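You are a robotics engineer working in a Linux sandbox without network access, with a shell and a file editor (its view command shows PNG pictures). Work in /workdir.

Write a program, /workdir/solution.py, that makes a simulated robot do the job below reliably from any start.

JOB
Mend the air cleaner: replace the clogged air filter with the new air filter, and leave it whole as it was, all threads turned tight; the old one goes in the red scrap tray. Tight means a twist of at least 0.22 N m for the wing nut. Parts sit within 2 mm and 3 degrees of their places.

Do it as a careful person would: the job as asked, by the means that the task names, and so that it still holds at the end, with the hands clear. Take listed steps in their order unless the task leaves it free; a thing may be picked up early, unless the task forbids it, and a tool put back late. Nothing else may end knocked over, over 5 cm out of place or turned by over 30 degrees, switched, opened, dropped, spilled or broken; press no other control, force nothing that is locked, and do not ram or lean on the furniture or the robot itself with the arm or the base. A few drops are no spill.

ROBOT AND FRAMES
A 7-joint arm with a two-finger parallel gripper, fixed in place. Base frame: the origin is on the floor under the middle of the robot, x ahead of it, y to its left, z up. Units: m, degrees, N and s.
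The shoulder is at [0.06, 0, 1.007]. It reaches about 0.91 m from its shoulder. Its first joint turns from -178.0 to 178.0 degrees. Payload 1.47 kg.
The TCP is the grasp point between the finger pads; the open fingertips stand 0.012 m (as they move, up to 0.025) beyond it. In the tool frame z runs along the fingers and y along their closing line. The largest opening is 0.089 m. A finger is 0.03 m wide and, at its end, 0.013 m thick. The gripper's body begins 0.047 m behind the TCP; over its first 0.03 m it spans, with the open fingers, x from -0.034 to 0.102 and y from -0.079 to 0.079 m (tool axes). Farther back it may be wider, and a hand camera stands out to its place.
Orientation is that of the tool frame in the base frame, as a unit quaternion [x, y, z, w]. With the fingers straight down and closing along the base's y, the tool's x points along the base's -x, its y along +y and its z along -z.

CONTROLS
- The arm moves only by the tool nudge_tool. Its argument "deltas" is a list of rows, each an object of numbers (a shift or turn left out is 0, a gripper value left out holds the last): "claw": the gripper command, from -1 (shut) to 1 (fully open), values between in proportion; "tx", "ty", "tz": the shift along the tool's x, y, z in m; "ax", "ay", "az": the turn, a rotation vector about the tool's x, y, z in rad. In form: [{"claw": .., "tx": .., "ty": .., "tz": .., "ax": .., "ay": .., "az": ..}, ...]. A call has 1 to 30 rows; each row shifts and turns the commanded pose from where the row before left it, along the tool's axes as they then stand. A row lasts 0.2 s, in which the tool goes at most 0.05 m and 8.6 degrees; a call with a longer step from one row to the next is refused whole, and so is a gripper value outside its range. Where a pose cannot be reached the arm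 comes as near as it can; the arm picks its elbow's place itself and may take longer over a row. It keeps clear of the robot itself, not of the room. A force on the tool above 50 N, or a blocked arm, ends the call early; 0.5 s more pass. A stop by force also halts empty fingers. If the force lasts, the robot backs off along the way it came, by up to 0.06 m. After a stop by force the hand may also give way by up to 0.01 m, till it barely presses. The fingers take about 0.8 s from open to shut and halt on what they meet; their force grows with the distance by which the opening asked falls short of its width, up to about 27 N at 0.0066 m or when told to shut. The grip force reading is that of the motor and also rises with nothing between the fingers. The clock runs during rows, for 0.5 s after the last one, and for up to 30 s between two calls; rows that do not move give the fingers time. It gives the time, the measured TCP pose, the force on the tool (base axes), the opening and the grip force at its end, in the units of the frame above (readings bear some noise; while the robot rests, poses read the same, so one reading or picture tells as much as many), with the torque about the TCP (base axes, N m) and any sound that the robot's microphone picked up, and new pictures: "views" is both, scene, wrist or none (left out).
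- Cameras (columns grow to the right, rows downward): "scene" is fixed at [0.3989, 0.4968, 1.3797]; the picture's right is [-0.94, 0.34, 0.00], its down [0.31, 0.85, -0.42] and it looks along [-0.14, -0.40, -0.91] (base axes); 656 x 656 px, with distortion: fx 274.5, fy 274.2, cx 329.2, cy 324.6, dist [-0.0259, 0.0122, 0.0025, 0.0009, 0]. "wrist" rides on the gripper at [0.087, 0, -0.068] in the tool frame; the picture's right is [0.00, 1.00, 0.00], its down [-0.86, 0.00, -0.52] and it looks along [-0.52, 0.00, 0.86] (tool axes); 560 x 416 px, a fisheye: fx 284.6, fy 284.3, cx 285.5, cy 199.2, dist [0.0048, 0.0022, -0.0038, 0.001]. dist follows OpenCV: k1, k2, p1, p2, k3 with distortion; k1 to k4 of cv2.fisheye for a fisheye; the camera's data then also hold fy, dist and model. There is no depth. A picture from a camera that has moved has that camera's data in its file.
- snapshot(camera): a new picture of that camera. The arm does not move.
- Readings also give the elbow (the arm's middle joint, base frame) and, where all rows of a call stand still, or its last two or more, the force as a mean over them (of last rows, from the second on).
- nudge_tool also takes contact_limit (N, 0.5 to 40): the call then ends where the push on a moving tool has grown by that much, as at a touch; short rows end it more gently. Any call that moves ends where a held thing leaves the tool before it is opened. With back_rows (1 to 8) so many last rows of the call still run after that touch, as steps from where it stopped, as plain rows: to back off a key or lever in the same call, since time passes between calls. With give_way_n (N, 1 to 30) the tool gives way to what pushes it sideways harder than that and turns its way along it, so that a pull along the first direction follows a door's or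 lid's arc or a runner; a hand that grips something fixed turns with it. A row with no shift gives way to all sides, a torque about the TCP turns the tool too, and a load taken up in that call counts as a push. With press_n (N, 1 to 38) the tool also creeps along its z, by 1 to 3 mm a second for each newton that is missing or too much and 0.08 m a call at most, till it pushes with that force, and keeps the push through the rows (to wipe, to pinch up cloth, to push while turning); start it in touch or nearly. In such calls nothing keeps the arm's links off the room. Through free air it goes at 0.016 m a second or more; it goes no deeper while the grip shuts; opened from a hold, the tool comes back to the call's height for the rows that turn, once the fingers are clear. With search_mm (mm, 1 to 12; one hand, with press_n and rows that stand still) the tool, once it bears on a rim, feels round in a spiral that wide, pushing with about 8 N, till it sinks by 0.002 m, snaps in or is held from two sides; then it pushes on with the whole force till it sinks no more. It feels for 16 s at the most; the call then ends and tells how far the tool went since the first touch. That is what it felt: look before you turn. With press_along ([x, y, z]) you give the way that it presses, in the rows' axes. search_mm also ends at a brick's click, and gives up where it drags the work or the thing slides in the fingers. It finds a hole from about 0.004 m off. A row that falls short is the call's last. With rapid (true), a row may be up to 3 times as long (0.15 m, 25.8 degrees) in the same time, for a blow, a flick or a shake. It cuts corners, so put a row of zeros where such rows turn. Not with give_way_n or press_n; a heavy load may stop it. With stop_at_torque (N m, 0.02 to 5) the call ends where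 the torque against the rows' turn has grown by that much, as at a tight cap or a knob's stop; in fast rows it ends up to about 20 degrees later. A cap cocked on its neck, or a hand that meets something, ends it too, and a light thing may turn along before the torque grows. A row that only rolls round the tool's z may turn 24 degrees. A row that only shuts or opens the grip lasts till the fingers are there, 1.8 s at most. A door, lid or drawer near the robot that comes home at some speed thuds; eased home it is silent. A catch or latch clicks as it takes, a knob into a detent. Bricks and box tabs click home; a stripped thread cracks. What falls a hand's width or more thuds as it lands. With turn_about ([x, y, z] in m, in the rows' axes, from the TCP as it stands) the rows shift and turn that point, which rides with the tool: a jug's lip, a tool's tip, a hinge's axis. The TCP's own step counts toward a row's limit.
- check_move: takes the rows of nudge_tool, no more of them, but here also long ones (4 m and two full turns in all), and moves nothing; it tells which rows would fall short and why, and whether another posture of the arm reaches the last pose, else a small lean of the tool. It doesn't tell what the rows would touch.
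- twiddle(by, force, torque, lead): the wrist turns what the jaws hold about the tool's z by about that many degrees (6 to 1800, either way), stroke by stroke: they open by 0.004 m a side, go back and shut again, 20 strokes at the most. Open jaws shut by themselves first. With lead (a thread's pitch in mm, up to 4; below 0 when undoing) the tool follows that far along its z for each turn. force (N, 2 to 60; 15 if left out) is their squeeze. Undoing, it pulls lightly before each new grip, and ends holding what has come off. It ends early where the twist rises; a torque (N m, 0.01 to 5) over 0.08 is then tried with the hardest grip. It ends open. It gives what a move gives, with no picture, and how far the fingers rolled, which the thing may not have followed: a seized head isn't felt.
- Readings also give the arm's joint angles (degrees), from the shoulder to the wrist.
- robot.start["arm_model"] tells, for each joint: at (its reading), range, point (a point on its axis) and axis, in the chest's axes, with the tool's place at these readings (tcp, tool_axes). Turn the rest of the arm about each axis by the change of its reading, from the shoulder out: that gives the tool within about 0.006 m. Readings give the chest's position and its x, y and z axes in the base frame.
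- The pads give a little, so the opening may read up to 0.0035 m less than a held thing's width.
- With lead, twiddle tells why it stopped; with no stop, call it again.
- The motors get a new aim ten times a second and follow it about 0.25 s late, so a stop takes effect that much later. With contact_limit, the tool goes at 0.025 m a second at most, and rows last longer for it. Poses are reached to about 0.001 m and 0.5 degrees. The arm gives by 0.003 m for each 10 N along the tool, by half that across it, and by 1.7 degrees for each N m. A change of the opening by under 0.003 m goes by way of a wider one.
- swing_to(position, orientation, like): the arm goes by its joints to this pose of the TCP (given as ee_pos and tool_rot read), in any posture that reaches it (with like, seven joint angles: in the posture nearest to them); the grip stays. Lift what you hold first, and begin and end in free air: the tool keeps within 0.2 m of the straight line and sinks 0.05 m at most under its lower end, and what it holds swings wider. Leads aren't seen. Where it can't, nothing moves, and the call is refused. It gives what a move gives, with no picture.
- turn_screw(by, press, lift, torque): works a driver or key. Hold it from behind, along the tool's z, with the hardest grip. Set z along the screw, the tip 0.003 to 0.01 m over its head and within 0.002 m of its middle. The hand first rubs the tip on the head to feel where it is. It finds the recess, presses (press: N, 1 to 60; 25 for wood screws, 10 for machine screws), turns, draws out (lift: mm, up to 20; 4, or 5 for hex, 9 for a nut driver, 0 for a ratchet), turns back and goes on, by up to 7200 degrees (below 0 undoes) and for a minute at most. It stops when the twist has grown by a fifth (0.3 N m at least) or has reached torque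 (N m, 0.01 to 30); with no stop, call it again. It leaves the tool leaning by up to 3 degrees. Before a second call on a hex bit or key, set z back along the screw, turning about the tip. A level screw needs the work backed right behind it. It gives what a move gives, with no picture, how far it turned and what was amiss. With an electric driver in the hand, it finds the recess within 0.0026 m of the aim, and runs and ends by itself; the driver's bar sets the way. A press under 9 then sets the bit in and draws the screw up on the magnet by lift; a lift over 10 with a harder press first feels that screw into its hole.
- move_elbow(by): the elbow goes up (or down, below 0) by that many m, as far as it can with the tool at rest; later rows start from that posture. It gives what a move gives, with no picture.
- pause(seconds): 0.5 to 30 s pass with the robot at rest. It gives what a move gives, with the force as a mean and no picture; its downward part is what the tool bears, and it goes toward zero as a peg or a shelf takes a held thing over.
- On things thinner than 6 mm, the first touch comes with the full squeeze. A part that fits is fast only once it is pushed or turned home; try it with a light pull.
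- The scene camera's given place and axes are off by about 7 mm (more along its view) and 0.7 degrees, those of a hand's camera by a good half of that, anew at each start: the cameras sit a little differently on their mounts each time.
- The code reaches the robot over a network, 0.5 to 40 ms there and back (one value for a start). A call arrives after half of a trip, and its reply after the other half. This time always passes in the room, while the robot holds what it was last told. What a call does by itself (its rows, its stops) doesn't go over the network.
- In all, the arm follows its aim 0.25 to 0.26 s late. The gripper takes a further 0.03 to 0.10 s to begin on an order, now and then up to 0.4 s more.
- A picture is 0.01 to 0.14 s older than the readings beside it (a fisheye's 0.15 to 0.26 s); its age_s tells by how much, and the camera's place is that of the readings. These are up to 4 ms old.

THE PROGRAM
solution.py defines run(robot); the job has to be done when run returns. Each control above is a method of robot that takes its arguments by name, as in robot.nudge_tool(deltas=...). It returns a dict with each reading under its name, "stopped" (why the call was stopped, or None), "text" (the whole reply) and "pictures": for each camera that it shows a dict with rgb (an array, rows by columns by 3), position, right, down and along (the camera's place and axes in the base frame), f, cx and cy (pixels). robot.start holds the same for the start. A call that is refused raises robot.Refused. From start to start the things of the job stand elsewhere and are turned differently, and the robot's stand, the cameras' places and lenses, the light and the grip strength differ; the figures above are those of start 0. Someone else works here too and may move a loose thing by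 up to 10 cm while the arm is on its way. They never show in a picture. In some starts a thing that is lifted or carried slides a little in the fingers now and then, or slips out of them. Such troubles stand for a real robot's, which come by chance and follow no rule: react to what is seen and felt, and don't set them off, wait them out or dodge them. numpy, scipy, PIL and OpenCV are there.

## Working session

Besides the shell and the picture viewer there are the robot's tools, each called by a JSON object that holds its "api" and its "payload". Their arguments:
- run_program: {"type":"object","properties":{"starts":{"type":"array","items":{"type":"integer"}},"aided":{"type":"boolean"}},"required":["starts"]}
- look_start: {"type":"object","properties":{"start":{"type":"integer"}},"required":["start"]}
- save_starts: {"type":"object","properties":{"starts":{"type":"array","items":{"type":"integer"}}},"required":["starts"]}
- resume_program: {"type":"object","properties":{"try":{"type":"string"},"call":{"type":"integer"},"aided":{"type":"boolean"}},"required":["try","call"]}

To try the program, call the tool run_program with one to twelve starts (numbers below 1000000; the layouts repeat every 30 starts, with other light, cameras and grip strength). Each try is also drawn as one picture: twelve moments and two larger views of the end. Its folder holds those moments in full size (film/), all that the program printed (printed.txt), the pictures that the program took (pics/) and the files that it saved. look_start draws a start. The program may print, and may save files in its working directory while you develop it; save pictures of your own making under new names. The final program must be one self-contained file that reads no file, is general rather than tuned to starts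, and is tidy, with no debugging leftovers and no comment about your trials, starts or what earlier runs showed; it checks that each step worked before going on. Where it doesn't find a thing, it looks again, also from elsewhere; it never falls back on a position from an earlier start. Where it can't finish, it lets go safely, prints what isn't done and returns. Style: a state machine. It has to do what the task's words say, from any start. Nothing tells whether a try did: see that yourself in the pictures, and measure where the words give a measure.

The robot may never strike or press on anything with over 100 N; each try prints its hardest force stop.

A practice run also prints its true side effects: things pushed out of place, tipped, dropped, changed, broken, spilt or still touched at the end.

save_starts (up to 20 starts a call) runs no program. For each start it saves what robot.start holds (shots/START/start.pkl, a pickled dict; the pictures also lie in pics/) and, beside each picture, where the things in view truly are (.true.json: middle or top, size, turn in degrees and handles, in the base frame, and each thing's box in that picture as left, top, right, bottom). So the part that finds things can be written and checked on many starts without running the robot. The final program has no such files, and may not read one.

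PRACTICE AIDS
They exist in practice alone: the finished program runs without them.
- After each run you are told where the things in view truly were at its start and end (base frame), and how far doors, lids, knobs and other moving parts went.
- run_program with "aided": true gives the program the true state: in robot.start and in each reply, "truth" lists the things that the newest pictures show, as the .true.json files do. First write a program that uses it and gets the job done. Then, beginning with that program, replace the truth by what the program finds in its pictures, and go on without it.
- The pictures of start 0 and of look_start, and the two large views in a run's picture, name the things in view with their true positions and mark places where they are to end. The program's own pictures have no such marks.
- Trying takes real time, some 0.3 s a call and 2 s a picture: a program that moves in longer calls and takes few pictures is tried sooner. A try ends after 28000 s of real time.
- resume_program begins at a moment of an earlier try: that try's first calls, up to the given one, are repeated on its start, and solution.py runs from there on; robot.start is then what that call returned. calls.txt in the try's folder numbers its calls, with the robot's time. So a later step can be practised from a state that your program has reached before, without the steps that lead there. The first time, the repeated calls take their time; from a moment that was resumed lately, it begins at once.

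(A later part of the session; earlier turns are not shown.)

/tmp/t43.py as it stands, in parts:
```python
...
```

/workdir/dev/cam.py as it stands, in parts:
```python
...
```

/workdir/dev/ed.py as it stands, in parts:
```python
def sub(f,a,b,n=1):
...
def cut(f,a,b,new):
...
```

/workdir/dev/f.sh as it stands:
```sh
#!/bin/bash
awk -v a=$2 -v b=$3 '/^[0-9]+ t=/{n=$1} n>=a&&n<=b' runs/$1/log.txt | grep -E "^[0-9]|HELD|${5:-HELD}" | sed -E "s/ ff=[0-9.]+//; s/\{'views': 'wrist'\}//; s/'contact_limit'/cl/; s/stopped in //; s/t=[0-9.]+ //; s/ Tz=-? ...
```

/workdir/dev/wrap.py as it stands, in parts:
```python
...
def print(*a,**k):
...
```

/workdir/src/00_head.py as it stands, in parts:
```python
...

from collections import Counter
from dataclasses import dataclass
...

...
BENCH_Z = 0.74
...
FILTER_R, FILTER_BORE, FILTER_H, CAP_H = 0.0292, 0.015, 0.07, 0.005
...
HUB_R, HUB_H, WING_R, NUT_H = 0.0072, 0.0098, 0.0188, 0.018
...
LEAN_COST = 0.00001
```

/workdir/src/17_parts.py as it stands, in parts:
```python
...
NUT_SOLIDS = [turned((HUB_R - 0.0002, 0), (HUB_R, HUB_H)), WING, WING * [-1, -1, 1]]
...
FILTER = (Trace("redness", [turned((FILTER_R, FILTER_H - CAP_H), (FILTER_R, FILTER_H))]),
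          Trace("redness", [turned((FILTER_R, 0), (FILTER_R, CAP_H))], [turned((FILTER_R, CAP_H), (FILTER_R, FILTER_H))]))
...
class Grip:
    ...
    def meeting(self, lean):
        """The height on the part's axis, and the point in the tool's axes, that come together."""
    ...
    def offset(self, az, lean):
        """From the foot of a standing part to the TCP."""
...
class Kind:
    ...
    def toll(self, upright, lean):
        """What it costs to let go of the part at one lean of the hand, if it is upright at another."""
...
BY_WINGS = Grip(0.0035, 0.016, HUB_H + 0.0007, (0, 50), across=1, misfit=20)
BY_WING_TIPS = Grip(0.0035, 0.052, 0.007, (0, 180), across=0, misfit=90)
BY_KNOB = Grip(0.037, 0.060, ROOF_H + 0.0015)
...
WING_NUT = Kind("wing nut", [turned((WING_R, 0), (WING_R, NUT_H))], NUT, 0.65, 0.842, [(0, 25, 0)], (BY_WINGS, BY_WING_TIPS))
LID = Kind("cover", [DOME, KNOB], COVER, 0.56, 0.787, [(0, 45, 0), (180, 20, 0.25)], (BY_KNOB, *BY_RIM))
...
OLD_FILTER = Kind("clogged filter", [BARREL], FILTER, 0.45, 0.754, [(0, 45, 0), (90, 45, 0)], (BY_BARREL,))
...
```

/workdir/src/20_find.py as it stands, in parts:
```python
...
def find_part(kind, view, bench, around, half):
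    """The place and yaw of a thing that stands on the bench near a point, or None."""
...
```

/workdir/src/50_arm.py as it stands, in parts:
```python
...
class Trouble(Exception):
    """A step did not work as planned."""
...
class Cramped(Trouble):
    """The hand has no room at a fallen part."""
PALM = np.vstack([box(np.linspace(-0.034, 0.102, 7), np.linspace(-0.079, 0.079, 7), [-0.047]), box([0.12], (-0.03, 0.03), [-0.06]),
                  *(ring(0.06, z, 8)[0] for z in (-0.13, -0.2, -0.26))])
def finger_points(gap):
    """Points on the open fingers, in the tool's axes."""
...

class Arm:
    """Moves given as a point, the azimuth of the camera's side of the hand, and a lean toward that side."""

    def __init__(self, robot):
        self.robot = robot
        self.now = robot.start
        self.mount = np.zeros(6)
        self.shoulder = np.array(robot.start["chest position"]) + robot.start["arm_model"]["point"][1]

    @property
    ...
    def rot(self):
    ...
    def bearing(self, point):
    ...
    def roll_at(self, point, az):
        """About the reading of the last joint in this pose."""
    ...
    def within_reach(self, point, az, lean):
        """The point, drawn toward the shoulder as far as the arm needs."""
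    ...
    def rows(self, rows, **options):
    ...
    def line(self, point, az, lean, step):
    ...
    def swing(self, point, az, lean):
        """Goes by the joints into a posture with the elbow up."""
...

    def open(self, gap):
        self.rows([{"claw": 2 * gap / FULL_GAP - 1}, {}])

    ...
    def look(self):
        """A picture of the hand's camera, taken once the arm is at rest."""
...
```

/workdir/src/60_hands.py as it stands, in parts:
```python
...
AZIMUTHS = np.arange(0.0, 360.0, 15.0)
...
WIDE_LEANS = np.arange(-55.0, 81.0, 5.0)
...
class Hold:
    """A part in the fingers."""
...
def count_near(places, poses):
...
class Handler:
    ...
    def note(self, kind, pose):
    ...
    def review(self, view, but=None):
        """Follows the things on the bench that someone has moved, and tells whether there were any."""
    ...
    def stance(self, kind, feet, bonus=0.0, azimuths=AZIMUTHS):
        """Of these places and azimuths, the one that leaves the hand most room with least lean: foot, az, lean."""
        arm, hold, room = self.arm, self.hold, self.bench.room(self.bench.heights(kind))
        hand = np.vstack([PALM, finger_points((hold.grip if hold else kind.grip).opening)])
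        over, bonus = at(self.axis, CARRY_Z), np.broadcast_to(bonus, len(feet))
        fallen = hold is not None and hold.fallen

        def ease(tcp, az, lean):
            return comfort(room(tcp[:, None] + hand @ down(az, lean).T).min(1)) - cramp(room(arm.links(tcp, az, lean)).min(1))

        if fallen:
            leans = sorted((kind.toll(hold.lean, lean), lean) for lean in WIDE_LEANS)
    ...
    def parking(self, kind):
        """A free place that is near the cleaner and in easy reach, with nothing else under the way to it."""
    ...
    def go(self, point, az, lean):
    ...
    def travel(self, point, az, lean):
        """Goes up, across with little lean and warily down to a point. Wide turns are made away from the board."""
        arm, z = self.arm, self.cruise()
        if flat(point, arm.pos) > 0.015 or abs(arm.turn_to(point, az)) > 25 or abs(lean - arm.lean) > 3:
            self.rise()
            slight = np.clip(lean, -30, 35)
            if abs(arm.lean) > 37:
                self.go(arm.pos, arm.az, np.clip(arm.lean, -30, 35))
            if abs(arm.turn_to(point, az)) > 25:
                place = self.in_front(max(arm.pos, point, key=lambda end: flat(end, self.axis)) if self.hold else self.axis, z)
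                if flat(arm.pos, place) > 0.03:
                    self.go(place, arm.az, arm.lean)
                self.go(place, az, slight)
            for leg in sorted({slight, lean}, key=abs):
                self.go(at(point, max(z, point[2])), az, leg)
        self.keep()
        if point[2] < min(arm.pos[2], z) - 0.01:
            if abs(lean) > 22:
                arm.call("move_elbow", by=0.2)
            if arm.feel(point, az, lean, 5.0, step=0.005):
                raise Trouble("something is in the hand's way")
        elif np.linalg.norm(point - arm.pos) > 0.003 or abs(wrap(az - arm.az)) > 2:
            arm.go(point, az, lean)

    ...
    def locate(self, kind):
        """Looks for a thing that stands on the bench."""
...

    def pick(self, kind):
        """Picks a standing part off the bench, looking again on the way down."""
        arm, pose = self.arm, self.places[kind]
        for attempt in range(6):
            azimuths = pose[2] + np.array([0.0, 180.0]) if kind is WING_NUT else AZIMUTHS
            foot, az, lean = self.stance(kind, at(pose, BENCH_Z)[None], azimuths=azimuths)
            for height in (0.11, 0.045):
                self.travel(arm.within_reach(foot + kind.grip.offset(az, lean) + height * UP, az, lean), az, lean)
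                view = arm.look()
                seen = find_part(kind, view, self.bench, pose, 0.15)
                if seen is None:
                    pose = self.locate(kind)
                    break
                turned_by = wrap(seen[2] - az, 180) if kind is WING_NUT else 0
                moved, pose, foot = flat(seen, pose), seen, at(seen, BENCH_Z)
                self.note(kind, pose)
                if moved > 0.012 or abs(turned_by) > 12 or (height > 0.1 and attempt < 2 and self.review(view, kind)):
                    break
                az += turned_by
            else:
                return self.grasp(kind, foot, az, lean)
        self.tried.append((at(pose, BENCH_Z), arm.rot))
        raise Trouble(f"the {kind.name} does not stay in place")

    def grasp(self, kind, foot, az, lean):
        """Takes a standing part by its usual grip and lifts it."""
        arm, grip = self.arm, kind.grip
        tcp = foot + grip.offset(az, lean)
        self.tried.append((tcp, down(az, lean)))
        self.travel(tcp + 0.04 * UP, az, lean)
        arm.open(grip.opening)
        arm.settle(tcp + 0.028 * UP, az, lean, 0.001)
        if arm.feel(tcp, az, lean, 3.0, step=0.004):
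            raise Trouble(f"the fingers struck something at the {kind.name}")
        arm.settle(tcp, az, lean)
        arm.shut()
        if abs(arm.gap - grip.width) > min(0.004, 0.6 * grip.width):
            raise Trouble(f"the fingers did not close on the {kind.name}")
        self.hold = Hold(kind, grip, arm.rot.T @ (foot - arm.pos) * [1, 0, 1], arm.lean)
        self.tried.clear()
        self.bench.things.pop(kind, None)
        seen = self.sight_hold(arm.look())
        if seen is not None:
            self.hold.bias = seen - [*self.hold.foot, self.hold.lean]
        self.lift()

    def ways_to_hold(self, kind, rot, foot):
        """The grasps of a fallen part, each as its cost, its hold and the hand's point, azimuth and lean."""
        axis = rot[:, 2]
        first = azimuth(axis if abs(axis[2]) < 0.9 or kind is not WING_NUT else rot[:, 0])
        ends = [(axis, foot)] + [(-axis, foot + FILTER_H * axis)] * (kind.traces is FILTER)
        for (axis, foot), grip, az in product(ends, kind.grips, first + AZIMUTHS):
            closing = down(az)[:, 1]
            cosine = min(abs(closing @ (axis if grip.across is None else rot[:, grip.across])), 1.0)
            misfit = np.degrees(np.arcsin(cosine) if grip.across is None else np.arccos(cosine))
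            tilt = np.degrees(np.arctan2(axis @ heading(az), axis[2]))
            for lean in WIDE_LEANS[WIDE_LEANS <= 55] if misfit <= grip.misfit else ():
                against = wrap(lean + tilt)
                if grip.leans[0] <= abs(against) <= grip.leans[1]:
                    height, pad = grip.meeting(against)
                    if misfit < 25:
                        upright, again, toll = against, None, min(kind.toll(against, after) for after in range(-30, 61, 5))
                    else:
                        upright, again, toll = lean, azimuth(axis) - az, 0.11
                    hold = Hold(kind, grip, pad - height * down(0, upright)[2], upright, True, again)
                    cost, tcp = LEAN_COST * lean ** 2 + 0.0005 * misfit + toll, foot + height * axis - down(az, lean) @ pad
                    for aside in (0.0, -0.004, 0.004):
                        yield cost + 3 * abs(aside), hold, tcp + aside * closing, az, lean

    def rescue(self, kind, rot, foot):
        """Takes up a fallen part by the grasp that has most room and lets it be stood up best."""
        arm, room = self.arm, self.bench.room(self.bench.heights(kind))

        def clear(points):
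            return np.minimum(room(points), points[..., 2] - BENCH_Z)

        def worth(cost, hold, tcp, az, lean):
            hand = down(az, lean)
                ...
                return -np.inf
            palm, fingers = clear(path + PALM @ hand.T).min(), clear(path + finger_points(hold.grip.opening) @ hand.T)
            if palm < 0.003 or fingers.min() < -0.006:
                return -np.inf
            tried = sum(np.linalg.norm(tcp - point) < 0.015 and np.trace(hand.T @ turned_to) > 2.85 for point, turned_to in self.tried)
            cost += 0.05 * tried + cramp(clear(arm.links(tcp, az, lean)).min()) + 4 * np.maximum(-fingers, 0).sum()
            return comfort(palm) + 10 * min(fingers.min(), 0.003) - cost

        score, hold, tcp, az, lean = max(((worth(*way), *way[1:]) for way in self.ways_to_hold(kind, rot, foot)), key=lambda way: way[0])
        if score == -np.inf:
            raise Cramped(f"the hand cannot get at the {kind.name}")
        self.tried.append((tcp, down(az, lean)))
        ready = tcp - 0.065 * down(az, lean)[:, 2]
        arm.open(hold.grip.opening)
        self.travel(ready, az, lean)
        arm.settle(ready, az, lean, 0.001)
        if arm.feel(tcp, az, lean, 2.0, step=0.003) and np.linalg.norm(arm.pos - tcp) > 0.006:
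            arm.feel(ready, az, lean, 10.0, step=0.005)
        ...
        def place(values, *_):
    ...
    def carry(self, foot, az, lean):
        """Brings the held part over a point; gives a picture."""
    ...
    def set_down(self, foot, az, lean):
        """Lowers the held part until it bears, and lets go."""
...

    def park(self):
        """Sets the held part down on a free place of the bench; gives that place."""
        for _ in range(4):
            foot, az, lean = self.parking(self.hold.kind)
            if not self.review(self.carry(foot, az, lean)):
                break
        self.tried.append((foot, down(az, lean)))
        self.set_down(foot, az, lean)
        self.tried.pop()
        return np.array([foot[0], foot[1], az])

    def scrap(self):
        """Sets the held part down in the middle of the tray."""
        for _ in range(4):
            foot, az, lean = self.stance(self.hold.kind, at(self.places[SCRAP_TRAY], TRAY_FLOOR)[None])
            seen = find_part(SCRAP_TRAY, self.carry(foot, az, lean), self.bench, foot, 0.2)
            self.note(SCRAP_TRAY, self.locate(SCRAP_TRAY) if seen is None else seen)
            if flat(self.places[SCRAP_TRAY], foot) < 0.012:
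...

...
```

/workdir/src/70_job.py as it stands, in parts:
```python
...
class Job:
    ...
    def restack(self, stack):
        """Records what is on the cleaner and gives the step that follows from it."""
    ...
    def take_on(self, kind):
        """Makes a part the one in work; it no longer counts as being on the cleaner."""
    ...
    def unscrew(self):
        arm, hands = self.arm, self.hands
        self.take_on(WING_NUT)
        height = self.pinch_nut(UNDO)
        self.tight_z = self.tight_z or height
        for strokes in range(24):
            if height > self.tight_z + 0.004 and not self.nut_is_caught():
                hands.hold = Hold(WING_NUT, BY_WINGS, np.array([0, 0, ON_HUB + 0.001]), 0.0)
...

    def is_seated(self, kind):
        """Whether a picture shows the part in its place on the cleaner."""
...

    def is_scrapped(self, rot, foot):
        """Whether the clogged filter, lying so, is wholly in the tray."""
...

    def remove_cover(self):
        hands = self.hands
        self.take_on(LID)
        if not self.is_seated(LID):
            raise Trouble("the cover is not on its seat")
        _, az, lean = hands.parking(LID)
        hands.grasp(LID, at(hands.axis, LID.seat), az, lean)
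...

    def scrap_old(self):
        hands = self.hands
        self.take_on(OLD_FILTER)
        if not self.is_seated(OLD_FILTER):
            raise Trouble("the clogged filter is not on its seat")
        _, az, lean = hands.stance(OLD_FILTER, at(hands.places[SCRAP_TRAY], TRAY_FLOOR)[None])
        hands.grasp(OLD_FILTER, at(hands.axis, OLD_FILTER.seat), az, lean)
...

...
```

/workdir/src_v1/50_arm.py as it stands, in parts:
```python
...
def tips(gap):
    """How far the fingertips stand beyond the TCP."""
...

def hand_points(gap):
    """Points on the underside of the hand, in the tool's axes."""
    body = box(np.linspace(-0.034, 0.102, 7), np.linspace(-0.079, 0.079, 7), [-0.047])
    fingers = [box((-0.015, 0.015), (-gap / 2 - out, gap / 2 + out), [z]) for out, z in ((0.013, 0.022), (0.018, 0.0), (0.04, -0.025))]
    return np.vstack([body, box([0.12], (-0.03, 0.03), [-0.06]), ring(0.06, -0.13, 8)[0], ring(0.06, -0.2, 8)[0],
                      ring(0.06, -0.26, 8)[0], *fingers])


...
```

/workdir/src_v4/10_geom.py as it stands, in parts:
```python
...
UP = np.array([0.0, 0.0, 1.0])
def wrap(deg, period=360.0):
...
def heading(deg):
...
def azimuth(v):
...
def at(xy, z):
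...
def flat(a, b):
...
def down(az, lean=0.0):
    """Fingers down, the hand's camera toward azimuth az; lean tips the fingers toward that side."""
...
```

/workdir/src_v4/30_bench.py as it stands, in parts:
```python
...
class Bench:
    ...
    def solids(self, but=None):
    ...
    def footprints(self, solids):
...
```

```bash
cd /workdir; bash dev/f.sh 039_start107 355 372 190 "TRUE|PRINT"; echo; bash dev/f.sh 039_start109 376 388 190 "TRUE|PRINT"; cat dev/pv.py; cat /tmp/t59.py
```

```text
355 pick/look 1 p=[359.9 433.2 885.0] az=60.1 L=-0.1 gap=49.9 F=[0.1 0.1 0.0] q3=55 q7=12 
356 pick/travel/feel 14 {cl: 5.0} p=[359.4 430.3 820.2] az=60.0 L=0.3 gap=49.9 F=[0.1 -0.3 0.5] q3=49 q7=16 
357 pick/look 1 p=[359.3 430.4 820.5] az=60.0 L=0.4 gap=49.9 F=[-0.1 0.1 -0.1] q3=49 q7=16 
358 pick/grasp/travel/go 3 p=[360.2 430.5 814.6] az=60.0 L=-0.1 gap=49.9 F=[0.4 0.2 0.2] q3=50 q7=17 
359 pick/grasp/open 2 p=[360.2 430.5 814.6] az=60.0 L=-0.1 gap=16.2 F=[-0.0 0.0 0.3] q3=50 q7=17 
360 pick/grasp/settle/go 3 p=[358.3 431.7 804.1] az=60.5 L=-0.0 gap=15.9 F=[-2.0 1.6 0.8] q3=48 q7=18 
361 pick/grasp/settle 3 p=[358.6 431.6 803.9] az=60.7 L=0.1 gap=15.1 F=[-3.9 1.8 1.9] q3=48 q7=18 
362 pick/grasp/settle 3 p=[358.7 431.5 803.6] az=60.8 L=0.1 gap=15.1 F=[-3.8 2.7 2.4] q3=48 q7=18 
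363 pick/grasp/settle 3 p=[358.6 431.5 803.5] az=60.9 L=0.1 gap=15.1 F=[-4.3 3.2 1.2] q3=48 q7=18 
364 pick/grasp/settle 3 p=[358.9 431.5 803.3] az=60.8 L=0.1 gap=15.1 F=[-6.4 3.1 3.1] q3=48 q7=18 
365 pick/grasp/feel 8 {cl: 3.0} p=[358.1 431.9 803.3] az=61.0 L=0.2 gap=15.5 F=[-2.6 1.2 -0.1] q3=48 q7=18 STOP row 2: touch
 PRINT start_nut: the fingers struck something at the wing nut
366 withdraw/open 2 p=[353.4 434.5 801.8] az=61.5 L=0.0 gap=28.6 F=[-6.0 4.4 -2.2] q3=48 q7=18 
367 withdraw/rise/feel 6 {cl: 12.0} p=[358.8 431.0 827.7] az=61.0 L=0.3 gap=30.5 F=[-0.1 0.0 -0.2] q3=50 q7=16 
368 withdraw/rise/go/go 6 p=[359.0 430.4 941.7] az=61.0 L=0.3 gap=30.5 F=[0.2 -0.3 0.3] q3=58 q7=8 
369 search/look_round/travel/go/go 6 p=[436.6 379.8 938.9] az=61.0 L=0.2 gap=30.5 F=[0.3 -0.5 0.0] q3=56 q7=-2 
370 search/look_round/travel/go/go 12 p=[432.3 380.2 940.0] az=129.8 L=-0.0 gap=30.5 F=[0.1 0.1 -0.1] q3=69 q7=-64 
371 search/look_round/travel/go/go 6 p=[359.1 428.7 965.6] az=130.3 L=-0.3 gap=30.5 F=[-0.0 0.1 0.2] q3=73 q7=-56 
372 search/look_round/look 1 p=[359.0 428.6 965.4] az=130.3 L=-0.4 gap=30.5 F=[-0.1 0.0 0.0] q3=73 q7=-56 
 TRUE air cleaner cover [444 373 834] yaw -93.0 tilt 24

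376 rescue/open 2 p=[553.5 -411.5 964.0] az=-115.0 L=-0.1 gap=51.9 F=[-0.1 -0.1 0.0] q3=-24 q7=68 
377 rescue/travel/go/go 5 p=[507.7 -464.0 939.8] az=-115.0 L=-0.1 gap=51.9 F=[0.0 -0.5 -0.2] q3=-25 q7=61 
378 rescue/travel/go/go 25 p=[504.3 -463.9 939.8] az=49.6 L=-10.4 gap=51.9 F=[-0.1 0.0 0.2] q3=-0 q7=-89 
379 rescue/travel/go/go 6 p=[578.0 -389.1 942.6] az=49.9 L=-9.8 gap=51.9 F=[0.3 0.4 0.1] q3=2 q7=-80 
380 rescue/travel/feel 23 {cl: 5.0} p=[574.8 -390.5 827.3] az=49.9 L=-9.8 gap=51.9 F=[-0.1 -0.6 -0.5] q3=1 q7=-78 
381 rescue/settle/go 3 p=[576.2 -390.2 828.2] az=49.8 L=-10.4 gap=51.9 F=[0.2 0.1 -0.1] q3=1 q7=-77 
382 rescue/feel 22 {cl: 2.0} p=[569.6 -396.9 768.6] az=49.8 L=-9.9 gap=51.9 F=[-0.2 0.6 1.0] q3=1 q7=-77 STOP row 22: touch
383 rescue/shut 3 p=[570.9 -394.0 768.5] az=49.9 L=-9.8 gap=3.1 F=[0.9 1.9 1.6] q3=1 q7=-77 
384 rescue/lift/rise/feel 6 {cl: 12.0} p=[570.7 -393.8 792.7] az=50.0 L=-9.7 gap=3.1 F=[2.9 2.0 -1.0] q3=1 q7=-78 
385 rescue/lift/rise/go/go 6 p=[569.2 -397.1 907.2] az=49.7 L=-9.9 gap=3.1 F=[-0.3 0.2 0.1] q3=1 q7=-80 
386 rescue/lift/check_hold/look 1 p=[569.2 -397.1 907.0] az=49.7 L=-9.9 gap=3.1 F=[0.1 0.3 -0.1] q3=1 q7=-80 
 TRUE new air filter [506 -463 789] yaw 22.0 tilt 0
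 TRUE air cleaner cover [494 -470 825] yaw -141.0 tilt 42
 HELD wing nut [-23.4 0.5 15.2] yaw 51.0 tilt 4
387 park/carry/travel/go/go 5 p=[607.3 -337.8 902.5] az=49.7 L=-9.9 gap=3.1 F=[0.2 0.1 -0.4] q3=2 q7=-74 
388 park/carry/travel/go/go 13 p=[611.2 -338.6 905.3] az=-29.7 L=-10.2 gap=3.1 F=[0.2 0.2 -0.0] q3=-8 q7=-4 
import sys,glob,time; sys.path.insert(0,'/workdir/dev')
from cam import load,true
exec(''.join(open(f).read() for f in sorted(glob.glob('/workdir/src/[0-4]*.py'))))
np.set_printoptions(precision=4, suppress=True, linewidth=170)
STARTS=[31,32,33,36,37,42,43,47,49,52,55,58]
def pics(s): return sorted(glob.glob(f'/workdir/runs/010_start{s}/pics/*wrist.png'))[1:]
def draw(view,items,box=None,sc=3,pad=15):
    pts=[(view.project(p),c) for p,c in items if len(p)]
    if box is None:
        a=np.vstack([p for p,c in pts]); box=np.r_[np.maximum(a.min(0)-pad,0),a.max(0)+pad].astype(int)
    x0,y0,x1,y1=box
    im=cv2.resize(view.rgb[y0:y1,x0:x1,::-1].astype(np.uint8),None,fx=sc,fy=sc,interpolation=cv2.INTER_CUBIC)
    for p,c in pts:
        for u in p: cv2.circle(im,tuple(np.round(((u-[x0,y0]+.5)*sc-.5)*16).astype(int).tolist()),14,c,-1,cv2.LINE_AA,4)
    return im
def sheet(ims,cols,out='/tmp/m.png'):
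    h=max(i.shape[0] for i in ims); w=max(i.shape[1] for i in ims); rows=(len(ims)+cols-1)//cols
    M=np.zeros((rows*h,cols*w,3),np.uint8)
    for k,im in enumerate(ims): M[k//cols*h:k//cols*h+im.shape[0],k%cols*w:k%cols*w+im.shape[1]]=im
    cv2.imwrite(out,M)
import pickle
S11=[32,33,36,42,55,34,35,38,39,50,59]
def views11(s): return [View(p,None,f) for p,f,_ in pickle.load(open(f'/workdir/runs/011_start{s}/log.pkl','rb'))]
def runlog(r):
    L=pickle.load(open(f'/workdir/runs/{r}/log.pkl','rb')); fs=sorted(glob.glob(f'/workdir/runs/{r}/pics/*wrist.png'),key=lambda f:int(f.split('/')[-1].split('_')[0]))[1:]
    assert len(fs)==len(L['views']),(len(fs),len(L['views']))
    for d,f in zip(L['views'],fs): d['file']=f
    return L
def mkview(L,d):
    p=dict(d['picture']); p['rgb']=cv2.imread(d['file'])[:,:,::-1].copy(); return View(p,L['mount'],d['fingers'])
def mkbench(L):
    b=Bench(at(L['cleaner'],0),L['cleaner'][2]); b.like,b.unlike=L['bench']; return b
def tr(d,name):
    return next((t for t in d['truth'] or [] if t['name']==name),None)
def overlay(v,part,rot,shift,**k): return draw(v,[(t.seen(v,rot,shift)[0],(0,0,255)) for t in part],**k)
def cases(name,runs=None):
    for r in runs or [f'016_start{s}' for s in (40,41,42,44,45,46,48,51)]:
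        L=runlog(r); ds=[d for d in L['views'] if 'drop' in d]
        for k in range(0,len(ds),3):
            if ds[k]['drop'][0]!=name: continue
            t=next((tr(d,name) for d in ds[k:k+3][::-1] if tr(d,name)),None)
            if t and t['centre'][2]>0.7:
                b=mkbench(L); b.things={ {x.name:x for x in (WING_NUT,LID,NEW_FILTER,OLD_FILTER,SCRAP_TRAY)}.get(n,n):s for n,s in ds[k]['drop'][2].items()}
                yield r[-2:],[mkview(L,d) for d in ds[k:k+3]],b,ds[k]['drop'][1],t
exec(open('/tmp/t43.py').read().split("if __name__")[0])
h=setup('runs/037_start95'); b=h.bench
b.put('cleaner',BASE+[s+(LID.seat-BENCH_Z)*UP for s in LID.solids],np.r_[h.axis[:2],azimuth(b.grid.rot[:,0])])
class Stop(Exception): pass
def op(g): raise Stop
h.arm.open=op; foot=np.array([.410,.490,.744])
for k in range(5):
    t0=time.time()
    try: h.rescue(WING_NUT,turn(UP,135),foot)
    except Stop: p,R=h.tried[-1]; print((R.T@(p-foot)*1e3).round(1),round(azimuth(R[:,1])+90),round(np.degrees(np.arcsin(R[2,0]))),round(time.time()-t0,1))
```

```bash
cd /workdir; cat /tmp/t54.py; python3 /tmp/t54.py 039_start109:375:386 039_start107:360:372 2>&1 | tail -3; ls runs/039_start109 runs/039_start109/film | head -40
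```

```text
exec(open('/workdir/dev/pv.py').read())
ims=[]
for a in sys.argv[1:]:
    r,*calls=a.split(':'); L=runlog(r)
    for d in L['views']:
        if str(d['call']) in calls:
            im=cv2.imread(d['file']); cv2.putText(im,r[-3:]+' '+str(d['call']),(5,20),0,.6,(255,255,255),2); ims.append(im)
sheet(ims,3)
runs/039_start109:
calls.txt
film
film.png
log.pkl
log.txt
pics
printed.txt
solution.py

runs/039_start109/film:
00_0s.png
01_93s.png
02_188s.png
03_457s.png
04_709s.png
05_1088s.png
06_1497s.png
07_2175s.png
08_2539s.png
09_3119s.png
10_3641s.png
11_4260s.png
```

```bash
cd /workdir; for r in 039_start107 039_start109; do grep -n "fell short" runs/$r/log.txt | head -3; n=$(grep -n "fell short" runs/$r/log.txt | head -1 | cut -d: -f1); sed -n "$((n-14)),$((n+2))p" runs/$r/log.txt | grep -v "   fit" | cut -c1-200; done; grep -l "fell short" runs/*/log.txt | tail -20
```

```text
1624:   PRINT recover: the arm fell short of its aim
1628:   PRINT recover: the arm fell short of its aim
1632:   PRINT recover: the arm fell short of its aim
   HELD wing nut [-12.7 -0.1 19.4] yaw -35.0 tilt 25
1243 t=2240.2 recover/park/set_down/travel move_elbow {'by': 0.2} p=[308.6 341.5 904.6] az=45.0 L=60.0 gap=37.8 ff=28.3 F=[0.8 0.4 -0.6] Tz=0.0 q3=-26 q7=149  
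1244 t=2245.0 recover/park/set_down/travel/feel 21 {'contact_limit': 5.0} p=[307.3 344.2 802.3] az=45.0 L=60.0 gap=37.8 ff=28.2 F=[0.4 -0.4 -0.3] Tz=0.02 q3=-17 q7=176  
1245 t=2245.7 recover/park/set_down/check_hold/look 1 {'views': 'wrist'} p=[307.5 344.1 802.5] az=45.0 L=60.0 gap=37.8 ff=28.2 F=[-0.1 -0.3 -0.2] Tz=0.01 q3=-17 q7=176  
   HELD wing nut [-12.7 0.5 19.1] yaw -35.0 tilt 25
1246 t=2249.6 recover/park/set_down/feel 23 {'contact_limit': 2.0} p=[308.0 344.3 772.2] az=45.0 L=60.0 gap=37.8 ff=27.8 F=[-1.2 -0.4 1.0] Tz=-0.04 q3=4 q7=176 STOP stopped in row 17: the force on the
   LETGO lean 60 of 85
1247 t=2250.8 recover/park/set_down/release/open 2  p=[308.0 344.3 772.2] az=45.0 L=60.0 gap=51.8 ff=0.0 F=[-0.2 -0.3 0.3] Tz=-0.01 q3=4 q7=176  
1248 t=2252.5 recover/park/set_down/release/rise/feel 6 {'contact_limit': 12.0} p=[308.5 344.2 796.7] az=45.0 L=60.0 gap=51.8 ff=0.0 F=[-0.7 0.3 0.5] Tz=0.0 q3=4 q7=174  
1249 t=2254.4 recover/park/set_down/release/rise/go/go 7  p=[307.7 345.1 940.6] az=44.9 L=60.0 gap=51.8 ff=0.1 F=[-0.2 -0.1 0.4] Tz=0.05 q3=1 q7=154  
1250 t=2256.2 recover/search/look_round/travel/go/go 6  p=[307.9 345.3 940.7] az=45.1 L=35.1 gap=51.8 ff=0.1 F=[-0.1 -0.3 -0.5] Tz=-0.01 q3=62 q7=136  
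1251 t=2258.1 recover/search/look_round/travel/go/go 7  p=[433.4 377.7 939.5] az=45.1 L=34.9 gap=51.8 ff=0.0 F=[0.0 0.1 0.1] Tz=0.01 q3=105 q7=127  
1252 t=2260.1 recover/search/look_round/travel/go/go 12  p=[434.0 378.5 939.2] az=7.4 L=15.1 gap=51.8 ff=0.1 F=[0.0 -1.1 -0.1] Tz=-0.01 q3=72 q7=175  
1253 t=2260.8 recover/search/look_round/travel/go/go 7  p=[433.7 377.6 939.1] az=7.2 L=15.1 gap=51.8 ff=0.1 F=[-0.7 0.3 0.5] Tz=-0.02 q3=72 q7=175  
   PRINT recover: the arm fell short of its aim
1254 t=2261.9 let_go/withdraw/open 2  p=[434.4 377.6 939.1] az=7.1 L=15.1 gap=66.5 ff=0.0 F=[0.1 -0.2 0.1] Tz=-0.01 q3=72 q7=176  
1255 t=2262.7 recover/search/look_round/travel/go/go 7  p=[434.3 376.6 938.9] az=7.1 L=15.1 gap=66.5 ff=0.1 F=[0.0 0.7 -0.1] Tz=0.0 q3=72 q7=175  
1443:   PRINT start_nut: the arm fell short of its aim
2118:   PRINT start_nut: the arm fell short of its aim
2826:   PRINT start_nut: the arm fell short of its aim
1106 t=1986.7 start_nut/nut_is_caught 1  p=[507.3 -461.8 896.0] az=174.3 L=-0.3 gap=3.4 ff=25.5 F=[-0.3 0.3 0.3] Tz=0.04 q3=-37 q7=126  
1107 t=1987.7 start_nut/nut_is_caught/weight pause {'seconds': 0.5} p=[507.1 -462.0 895.9] az=174.3 L=-0.3 gap=3.4 ff=25.0 F=[0.2 0.7 0.4] Tz=-0.03 q3=-37 q7=126  
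1108 t=1988.4 start_nut/nut_is_caught 1  p=[506.6 -463.7 897.2] az=174.3 L=-0.3 gap=3.4 ff=24.9 F=[0.0 0.9 1.4] Tz=0.0 q3=-37 q7=126  
1109 t=1989.4 start_nut/nut_is_caught/weight pause {'seconds': 0.5} p=[506.7 -463.6 897.2] az=174.3 L=-0.3 gap=3.4 ff=25.4 F=[-0.4 0.5 0.6] Tz=0.01 q3=-37 q7=126  
1110 t=1990.1 start_nut/nut_is_caught 1  p=[506.8 -463.6 898.0] az=174.3 L=-0.3 gap=3.4 ff=25.3 F=[-0.2 0.5 -0.4] Tz=0.04 q3=-38 q7=126  
1111 t=1991.1 start_nut/nut_is_caught/weight pause {'seconds': 0.5} p=[506.9 -463.6 898.2] az=174.3 L=-0.3 gap=3.4 ff=25.9 F=[0.1 0.0 0.2] Tz=-0.02 q3=-38 q7=126  
1112 t=1992.2 start_nut/go 3  p=[506.5 -463.4 906.6] az=174.3 L=-0.3 gap=3.4 ff=26.1 F=[0.2 0.2 0.3] Tz=0.01 q3=-38 q7=126  
1113 t=1993.0 start_nut/check_hold/look 1 {'views': 'wrist'} p=[506.5 -463.3 906.6] az=174.3 L=-0.3 gap=3.4 ff=25.4 F=[0.1 -0.1 -0.1] Tz=-0.01 q3=-38 q7=126  
   TRUE new air filter [506 -464 789] yaw 23.0 tilt 0
   TRUE air cleaner cover [503 -450 825] yaw 93.0 tilt 42
   HELD wing nut [0.7 0.1 25.6] yaw 174.0 tilt 0
1114 t=1999.5 start_nut/settle/go 30  p=[503.9 -467.1 897.8] az=35.0 L=-0.5 gap=3.7 ff=25.3 F=[-2.0 -1.7 5.2] Tz=-0.03 q3=1 q7=-81  
1115 t=2002.0 start_nut/settle/go 10  p=[503.8 -467.7 897.8] az=93.5 L=-1.1 gap=3.2 ff=25.6 F=[-2.9 -1.6 8.6] Tz=0.03 q3=11 q7=-136  
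1116 t=2003.2 start_nut/settle/go 3  p=[504.0 -467.9 897.8] az=94.3 L=-0.4 gap=3.2 ff=25.0 F=[-3.5 -3.5 14.7] Tz=-0.05 q3=11 q7=-137  
   PRINT start_nut: the arm fell short of its aim
1117 t=2004.9 let_go/lift/rise/feel 6 {'contact_limit': 12.0} p=[505.7 -463.4 911.2] az=94.5 L=0.7 gap=3.2 ff=26.0 F=[-0.2 0.1 0.0] Tz=0.05 q3=12 q7=-137  
1118 t=2005.6 let_go/lift/check_hold/look 1 {'views': 'wrist'} p=[505.8 -463.5 911.3] az=94.5 L=0.7 gap=3.2 ff=25.6 F=[0.0 -0.1 -0.3] Tz=0.01 q3=12 q7=-137  
runs/017_start40/log.txt
runs/039_start107/log.txt
runs/039_start109/log.txt
```

```bash
cd /workdir; cat > /tmp/t60.py <<'E'
import re,glob,numpy as np
for f in sorted(glob.glob('runs/0[2-3]*/log.txt')):
    dev=[]
    for l in open(f):
        m=re.match(r'(\d+) t=.* p=\[(\S+) (\S+) (\S+)\] az=(\S+) L=(\S+) .*q3=(\S+) q7=(\S+)',l)
        if m and int(m[1])>5:
            n,x,y,z,az,L,q3,q7=map(float,m.groups())
            r=(np.degrees(np.arctan2(y,x-60))-az+180)%360-180
            dev.append((abs((q7-r+180)%360-180),int(n),L,q3,q7))
    d=[x for x in dev if abs(x[2])<37]
    if d and max(d)[0]>45: print(f[5:-8],[round(v) for v in max(d)],sum(x[0]>45 for x in d),sum(x[0]>80 for x in d))
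E
python3 /tmp/t60.py; sed -n 1240,1256p runs/039_start107/calls.txt | cut -c1-160
```

```text
039_start107 [138, 1254, 15, 72, 176] 30 26
1240 2236.6 s nudge_tool
1241 2238.5 s nudge_tool
1242 2239.2 s nudge_tool
1243 2240.2 s move_elbow
1244 2245.0 s nudge_tool
1245 2245.7 s nudge_tool
1246 2249.6 s nudge_tool
1247 2250.8 s nudge_tool
1248 2252.5 s nudge_tool
1249 2254.4 s nudge_tool
1250 2256.2 s nudge_tool
1251 2258.1 s nudge_tool
1252 2260.1 s nudge_tool
1253 2260.8 s nudge_tool
1254 2261.9 s nudge_tool
1255 2262.7 s nudge_tool
1256 2263.4 s nudge_tool
```

```bash
cd /workdir; cp -r src src_v5; cat dev/ed.py; cat dev/inject.py; cat dev/mkr.sh; grep -n "tried" src/*.py dev/*.py | cut -c1-170
```

```text
def sub(f,a,b,n=1):
    f='/workdir/src/'+f if '/' not in f else f
    s=open(f).read(); assert a in s,(f,a); open(f,'w').write(s.replace(a,b,n))
def cut(f,a,b,new):
    f='/workdir/src/'+f if '/' not in f else f
    s=open(f).read(); i=s.index(a); j=s.index(b,i) if b else len(s); open(f,'w').write(s[:i]+new+s[j:])

# ---- practice: let go of parts on purpose at awkward spots
_rng=[None]; _done=set()
_carry=Handler.carry
def _carry2(self,foot,az,lean):
    arm,hold=self.arm,self.hold
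    if _rng[0] is None: _rng[0]=np.random.default_rng(int(abs(self.axis[0])*1e8)%100000+SEED)
    rng=_rng[0]; back=flat(foot,self.axis)<0.01; key=(hold.kind.name,back)
    if not hold.fallen and key not in _done and key in DROPS:
        _done.add(key); lo,hi=DROPS[key]; d=rng.uniform(lo,hi)
        other=arm.pos if back else foot; way=heading(azimuth(at(other,0)-self.axis)); v=-way if back else way
        p=at(self.tcp_for(self.axis+way*d,arm.az),CARRY_Z)
        if d<0.006:
            p=self.tcp_for(at(self.axis+way*d,STUD_TOP+rng.uniform(.005,.04)),arm.az); self.travel(arm.within_reach(p,arm.az,lean),arm.az,lean)
            arm.robot.nudge_tool(deltas=[{'claw':2*(arm.gap+0.009)/FULL_GAP-1},{},{}])
        else:
            self.travel(arm.within_reach(p-v*min(0.04,0.04 if back else d),arm.az,lean),arm.az,lean)
            rows=arm.line(arm.within_reach(p+v*0.02,arm.az,lean),arm.az,lean,0.021); rows[min(1,len(rows)-1) if back or d>.03 else 0]['claw']=2*(arm.gap+0.009)/FULL_GAP-1
            arm.robot.nudge_tool(deltas=rows+[{}]*3)
        _n[0]+=1; arm.rows([{}]); _say('DROP',key,round(d*1e3)); raise Slip('test drop')
    return _carry(self,foot,az,lean)
Handler.carry=_carry2
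#!/bin/bash
# mkr.sh FROM CALL PART STACK NEAR STOP
cd /workdir; (cat src/*.py dev/wrap.py; echo "FROM='$1'; CALL=$2; PART='$3'; STACK='$4'; NEAR=$5; STOP=${6:-1}"; cat dev/resume.py) > solution.py; python3 -c "import ast;ast.parse(open('solution.py').read())"
src/60_hands.py:51:        self.tried = []         # the poses at the grasps and the free places that have not led on
src/60_hands.py:112:        margins = np.minimum(margins, 0.07 if may_roll else 0.02) - 0.05 * count_near(spots, self.tried)
src/60_hands.py:209:                if pose is not None and not count_near(pose, self.tried[-1:]):
src/60_hands.py:242:        self.tried.append((at(pose, BENCH_Z), arm.rot))
src/60_hands.py:249:        self.tried.append((tcp, down(az, lean)))
src/60_hands.py:260:        self.tried.clear()
src/60_hands.py:305:            tried = sum(np.linalg.norm(tcp - point) < 0.015 and np.trace(hand.T @ turned_to) > 2.85 for point, turned_to in self.tried)
src/60_hands.py:306:            cost += 0.05 * tried + cramp(clear(arm.links(tcp, az, lean)).min()) + 4 * np.maximum(-fingers, 0).sum()
src/60_hands.py:312:        self.tried.append((tcp, down(az, lean)))
src/60_hands.py:419:        self.tried.append((foot, down(az, lean)))
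src/60_hands.py:421:        self.tried.pop()
```

```bash
cd /workdir; cat > /tmp/e1.py <<'E'
exec(open('/workdir/dev/ed.py').read())
H='60_hands.py'
sub('00_head.py','from collections import Counter','from collections import Counter, defaultdict')
sub(H,"self.tried = []         # the poses at the grasps and the free places that have not led on","self.tried = defaultdict(list)      # for each part, the grasps and the free places that have not led on")
sub(H,"count_near(spots, self.tried)","count_near(spots, self.tried[kind])")
sub(H,"self.tried[-1:]","self.tried[kind][-1:]")
cut(H,"    def pick(self, kind):","    def grasp(self",'''    def has_room(self, kind, foot, az, lean):
        """Whether the hand, at the usual grip of a standing part, is clear of the cleaner and the other things."""
        room = self.bench.room(self.bench.footprints(self.bench.solids(kind)))
        return room(foot + kind.grip.offset(az, lean) + hand_points(kind.grip.opening) @ down(az, lean).T).min() > 0.001

    def pick(self, kind):
        """Picks a standing part off the bench, looking again on the way down."""
        arm, pose = self.arm, self.places[kind]
        for attempt in range(6):
            azimuths = pose[2] + np.array([0.0, 180.0]) if kind is WING_NUT else AZIMUTHS
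            foot, az, lean = self.stance(kind, at(pose, BENCH_Z)[None], azimuths=azimuths)
            for height in (0.11, 0.045):
                self.travel(arm.within_reach(foot + kind.grip.offset(az, lean) + height * UP, az, lean), az, lean)
                view = arm.look()
                seen = find_part(kind, view, self.bench, pose, 0.15)
                if seen is None:
                    pose = self.locate(kind)
                    break
                turned_by = wrap(seen[2] - az, 180) if kind is WING_NUT else 0
                moved, pose, foot = flat(seen, pose), seen, at(seen, BENCH_Z)
                self.note(kind, pose)
                if moved > 0.012 or abs(turned_by) > 12 or (height > 0.1 and attempt < 2 and self.review(view, kind)):
                    break
                az += turned_by
                if not self.has_room(kind, foot, az, lean):
                    self.tried[kind].append((foot, arm.rot))
                    raise Cramped(f"the hand has no room at the {kind.name}")
            else:
                return self.grasp(kind, foot, az, lean)
        self.tried[kind].append((at(pose, BENCH_Z), arm.rot))
        raise Trouble(f"the {kind.name} does not stay in place")

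''')
sub(H,"hand = np.vstack([PALM, finger_points((hold.grip if hold else kind.grip).opening)])","hand = hand_points((hold.grip if hold else kind.grip).opening)")
sub(H,"        self.tried.append((tcp, down(az, lean)))\n        self.travel(tcp + 0.04","        self.tried[kind].append((tcp, down(az, lean)))\n        self.travel(tcp + 0.04")
sub(H,"self.tried.clear()","self.tried[kind].clear()")
cut(H,"    def ways_to_hold(","    def rescue(",'''    def ways_to_right(self, kind, rot, foot):
        """The grasps that let a fallen part be stood up, each as its cost, its hold and the hand's point, azimuth and lean."""
        axis = rot[:, 2]
        first = azimuth(axis if abs(axis[2]) < 0.9 or kind is not WING_NUT else rot[:, 0])
        ends = [(axis, foot)] + [(-axis, foot + FILTER_H * axis)] * (kind.traces is FILTER)
        for (axis, foot), grip, az in product(ends, kind.grips, first + AZIMUTHS):
            cosine = min(abs(down(az)[:, 1] @ (axis if grip.across is None else rot[:, grip.across])), 1.0)
            misfit = np.degrees(np.arcsin(cosine) if grip.across is None else np.arccos(cosine))
            tilt = np.degrees(np.arctan2(axis @ heading(az), axis[2]))
            for lean in WIDE_LEANS[WIDE_LEANS <= 55] if misfit <= grip.misfit else ():
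                against = wrap(lean + tilt)
                if grip.leans[0] <= abs(against) <= grip.leans[1]:
                    height, pad = grip.meeting(against)
                    hold = Hold(kind, grip, pad - height * down(0, against)[2], against, True)
                    cost = LEAN_COST * lean ** 2 + 0.0005 * misfit + min(kind.toll(against, after) for after in range(-30, 61, 5))
                    yield cost, hold, foot + height * axis - down(az, lean) @ pad, az, lean

    def ways_to_shift_nut(self, rot, foot):
        """The grasps of the nut, however it lies, that only serve to bring it to a place with more room."""
        body, reach = np.vstack(NUT_SOLIDS) @ rot.T + foot, tips(2 * HUB_R)
        under = at(foot + rot @ WING_NUT.middle, body[:, 2].min())
        for az, lean, along, height in product(AZIMUTHS, range(-30, 31, 10), (-0.01, 0.0, 0.01), (0.002, 0.005, 0.008)):
            hand, lying = down(az, lean), abs(rot[2, 2]) < 0.9
            held = np.array([along, 0.0, reach]) - height * hand[2]
            x, _, z = ((body - under) @ hand + held).T
            cost = 0.11 + LEAN_COST * lean ** 2 + 0.06 * np.mean((abs(x) > 0.014) | (z > reach - 0.001))
            hold = Hold(WING_NUT, BY_WING_TIPS, held, lean, True, azimuth(rot[:, 2]) - az if lying else None)
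            yield cost, hold, under - hand @ held, az, lean

''')
sub(H,"for point, turned_to in self.tried)","for point, was in self.tried[kind])")
sub(H,"hand.T @ turned_to","hand.T @ was")
sub(H,"""        score, hold, tcp, az, lean = max(((worth(*way), *way[1:]) for way in self.ways_to_hold(kind, rot, foot)), key=lambda way: way[0])
""","""        ways = [*self.ways_to_right(kind, rot, foot), *(self.ways_to_shift_nut(rot, foot) if kind is WING_NUT else ())]
        ways = [(cost + 3 * abs(aside), hold, tcp + aside * down(az)[:, 1], az, lean)
                for cost, hold, tcp, az, lean in ways for aside in (0.0, -0.004, 0.004)]
        score, hold, tcp, az, lean = max(((worth(*way), *way[1:]) for way in ways), key=lambda way: way[0])
""")
sub(H,"        self.tried.append((tcp, down(az, lean)))\n        ready","        self.tried[kind].append((tcp, down(az, lean)))\n        ready")
cut(H,"    def park(self):","    def scrap(",'''    def park(self):
        """Sets the held part down on a free place of the bench; gives that place."""
        kind = self.hold.kind
        for _ in range(4):
            foot, az, lean = self.parking(kind)
            if not self.review(self.carry(foot, az, lean)):
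                break
        self.tried[kind].append((foot, down(az, lean)))
        self.set_down(foot, az, lean)
        self.tried[kind].pop()
        return np.array([foot[0], foot[1], az])

''')
sub(H,"""                self.go(arm.pos, arm.az, np.clip(arm.lean, -30, 35))
""","""                self.go(arm.pos, arm.az, np.clip(arm.lean, -30, 35))
                arm.unwind()
""")
sub('17_parts.py',"across=0, misfit=90)","across=0, misfit=25)")
sub('50_arm.py','''class Arm:
''','''def hand_points(gap):
    return np.vstack([PALM, finger_points(gap)])


class Arm:
''')
sub('50_arm.py','''    def open(self, gap):''','''    def unwind(self):
        """If a steep lean has left the wrist turned over, goes up to swing back into the usual posture."""
        if abs(wrap(self.now["joint angles"][6] - self.roll_at(self.pos, self.az))) > 70:
            start, az, lean = self.pos, self.az, self.lean
            high = self.within_reach(at(start, 1.10) - 0.08 * heading(self.bearing(start)), az, lean)
            self.rows(self.line(high, az, lean, 0.03))
            self.swing(high, az, lean)
            self.go(start, az, lean)

    def open(self, gap):''')
J='70_job.py'
sub(J,'''        arm, hands = self.arm, self.hands
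        self.take_on(WING_NUT)
        hands.pick(WING_NUT)
''','''        arm, hands = self.arm, self.hands
        self.take_on_seated(LID)
        self.restack(self.stack + (LID,))
        self.take_on(WING_NUT)
        hands.pick(WING_NUT)
''')
sub(J,'''        self.take_on(LID)
        if not self.is_seated(LID):
            raise Trouble("the cover is not on its seat")
        _, az''','''        self.take_on_seated(LID)
        _, az''')
sub(J,'''        self.take_on(OLD_FILTER)
        if not self.is_seated(OLD_FILTER):
            raise Trouble("the clogged filter is not on its seat")
''','''        self.take_on_seated(OLD_FILTER)
''')
sub(J,'''    def is_scrapped(''','''    def take_on_seated(self, kind):
        self.take_on(kind)
        if not self.is_seated(kind):
            raise Trouble(f"the {kind.name} is not on its seat")

    def is_scrapped(''')
E
python3 /tmp/e1.py; bash dev/mk.sh; cat /tmp/t58.py; cat dev/resume.py
```

```text
exec(open('/tmp/t57.py').read().split("if __name__=='__main__'")[0])
rng=np.random.default_rng(0); tray=h.places[SCRAP_TRAY]; out={}
for n in range(90):
    zone=['plate','tray','near'][n%3]; lying=n//3%2
    rot=turn(UP,rng.uniform(0,360))@(turn([0,1,0],90)@turn(UP,90) if lying else np.eye(3))
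    body=np.vstack(NUT_SOLIDS)@rot.T
    for _ in range(999):
        if zone=='tray':
            p=at(tray,TRAY_FLOOR)+turn(UP,tray[2])@[rng.uniform(-.06,.06),rng.uniform(-.078,.078),0]
            if (abs((p+body-at(tray,0))@turn(UP,tray[2]))[:,:2]<[.057,.074]).all(): break
        else:
            q=heading(rng.uniform(0,360))*(rng.uniform(.06,.09) if zone=='plate' else rng.uniform(.09,.14)); on=abs(q[0])<PLATE_X and abs(q[1])<PLATE_Y
            p=h.axis+b.grid.rot@q+UP*(BENCH_Z+on*PLATE_H); t=(p+body-at(tray,0))@turn(UP,tray[2])
            if np.linalg.norm((p+body-h.axis)[:,:2],axis=1).min()>.055 and not (abs(q[0])<.03 and q[1]>0 and q[1]<.1) and (np.max(abs(t[:,:2])-[TRAY_X,TRAY_Y],1)>0).all() and flat(p,h.places[NEW_FILTER])>.05 and q[1]<.11: break
    o=best(rot,p-UP*body[:,2].min())
    out.setdefault((zone,lying),[]).append('-' if not o else '+' if o[0][-1]>0.5 else 'o' if max(x[-1] for x in o)>0.5 else 'x')
print(sys.argv[1][-3:],{k:''.join(sorted(v)) for k,v in out.items()})

# ---- practice: go on from a moment of an earlier try
_run0=run
class _Rb:
    def __init__(s,r): s.__dict__['r']=r; s.__dict__['start']=dict(r.start,**{'chest position':[0,0,1.007],'arm_model':{'point':[None,np.array([0.06,0,0])]}})
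    def __getattr__(s,k): return getattr(s.r,k)
_jr=Job.run
def _jrun(self):
    L=_pk.load(open(f'/workdir/runs/{FROM}/log.pkl','rb')); self.arm.mount=L['mount']; self.cleaner=L['cleaner']
    axis=at(self.cleaner,0); b=Bench(axis,self.cleaner[2]); b.like,b.unlike=L['bench']; self.hands=h=Handler(self.arm,axis,b); T={}
    for d in L['views']:
        if d['call']<=CALL:
            for t in d['truth'] or []: T[t['name']]=t
    K={'red scrap tray':SCRAP_TRAY,'new air filter':NEW_FILTER,'air cleaner cover':LID,'wing nut':WING_NUT}
    self.part=eval(PART); self.stack=eval(STACK); self.tight_z=WING_NUT.seat+ON_HUB+0.001
    for n,k in K.items():
        if k not in self.stack and n in T: h.note(k,np.array([*T[n]['centre'][:2],T[n]['yaw']]))
    h.places[self.part]=np.array(NEAR); self.restack(self.stack); _n[0]=CALL-1
    if OLD_FILTER not in self.stack and self.part is not OLD_FILTER: h.places[OLD_FILTER]=h.places[SCRAP_TRAY]; self.scrapped()
    Job.survey=lambda s:'recover'
    if STOP:
        for st in set(NEXT_STEP.values()): setattr(Job,st,lambda s:'done')
    _jr(self)
Job.run=_jrun
def run(robot): _run0(_Rb(robot))
_rec=Job.recover; _cnt=[0]
def _rec2(self):
    _cnt[0]+=1
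    if STOP and _cnt[0]>STOP: self.arm.look(); return 'done'
    return _rec(self)
Job.recover=_rec2
```

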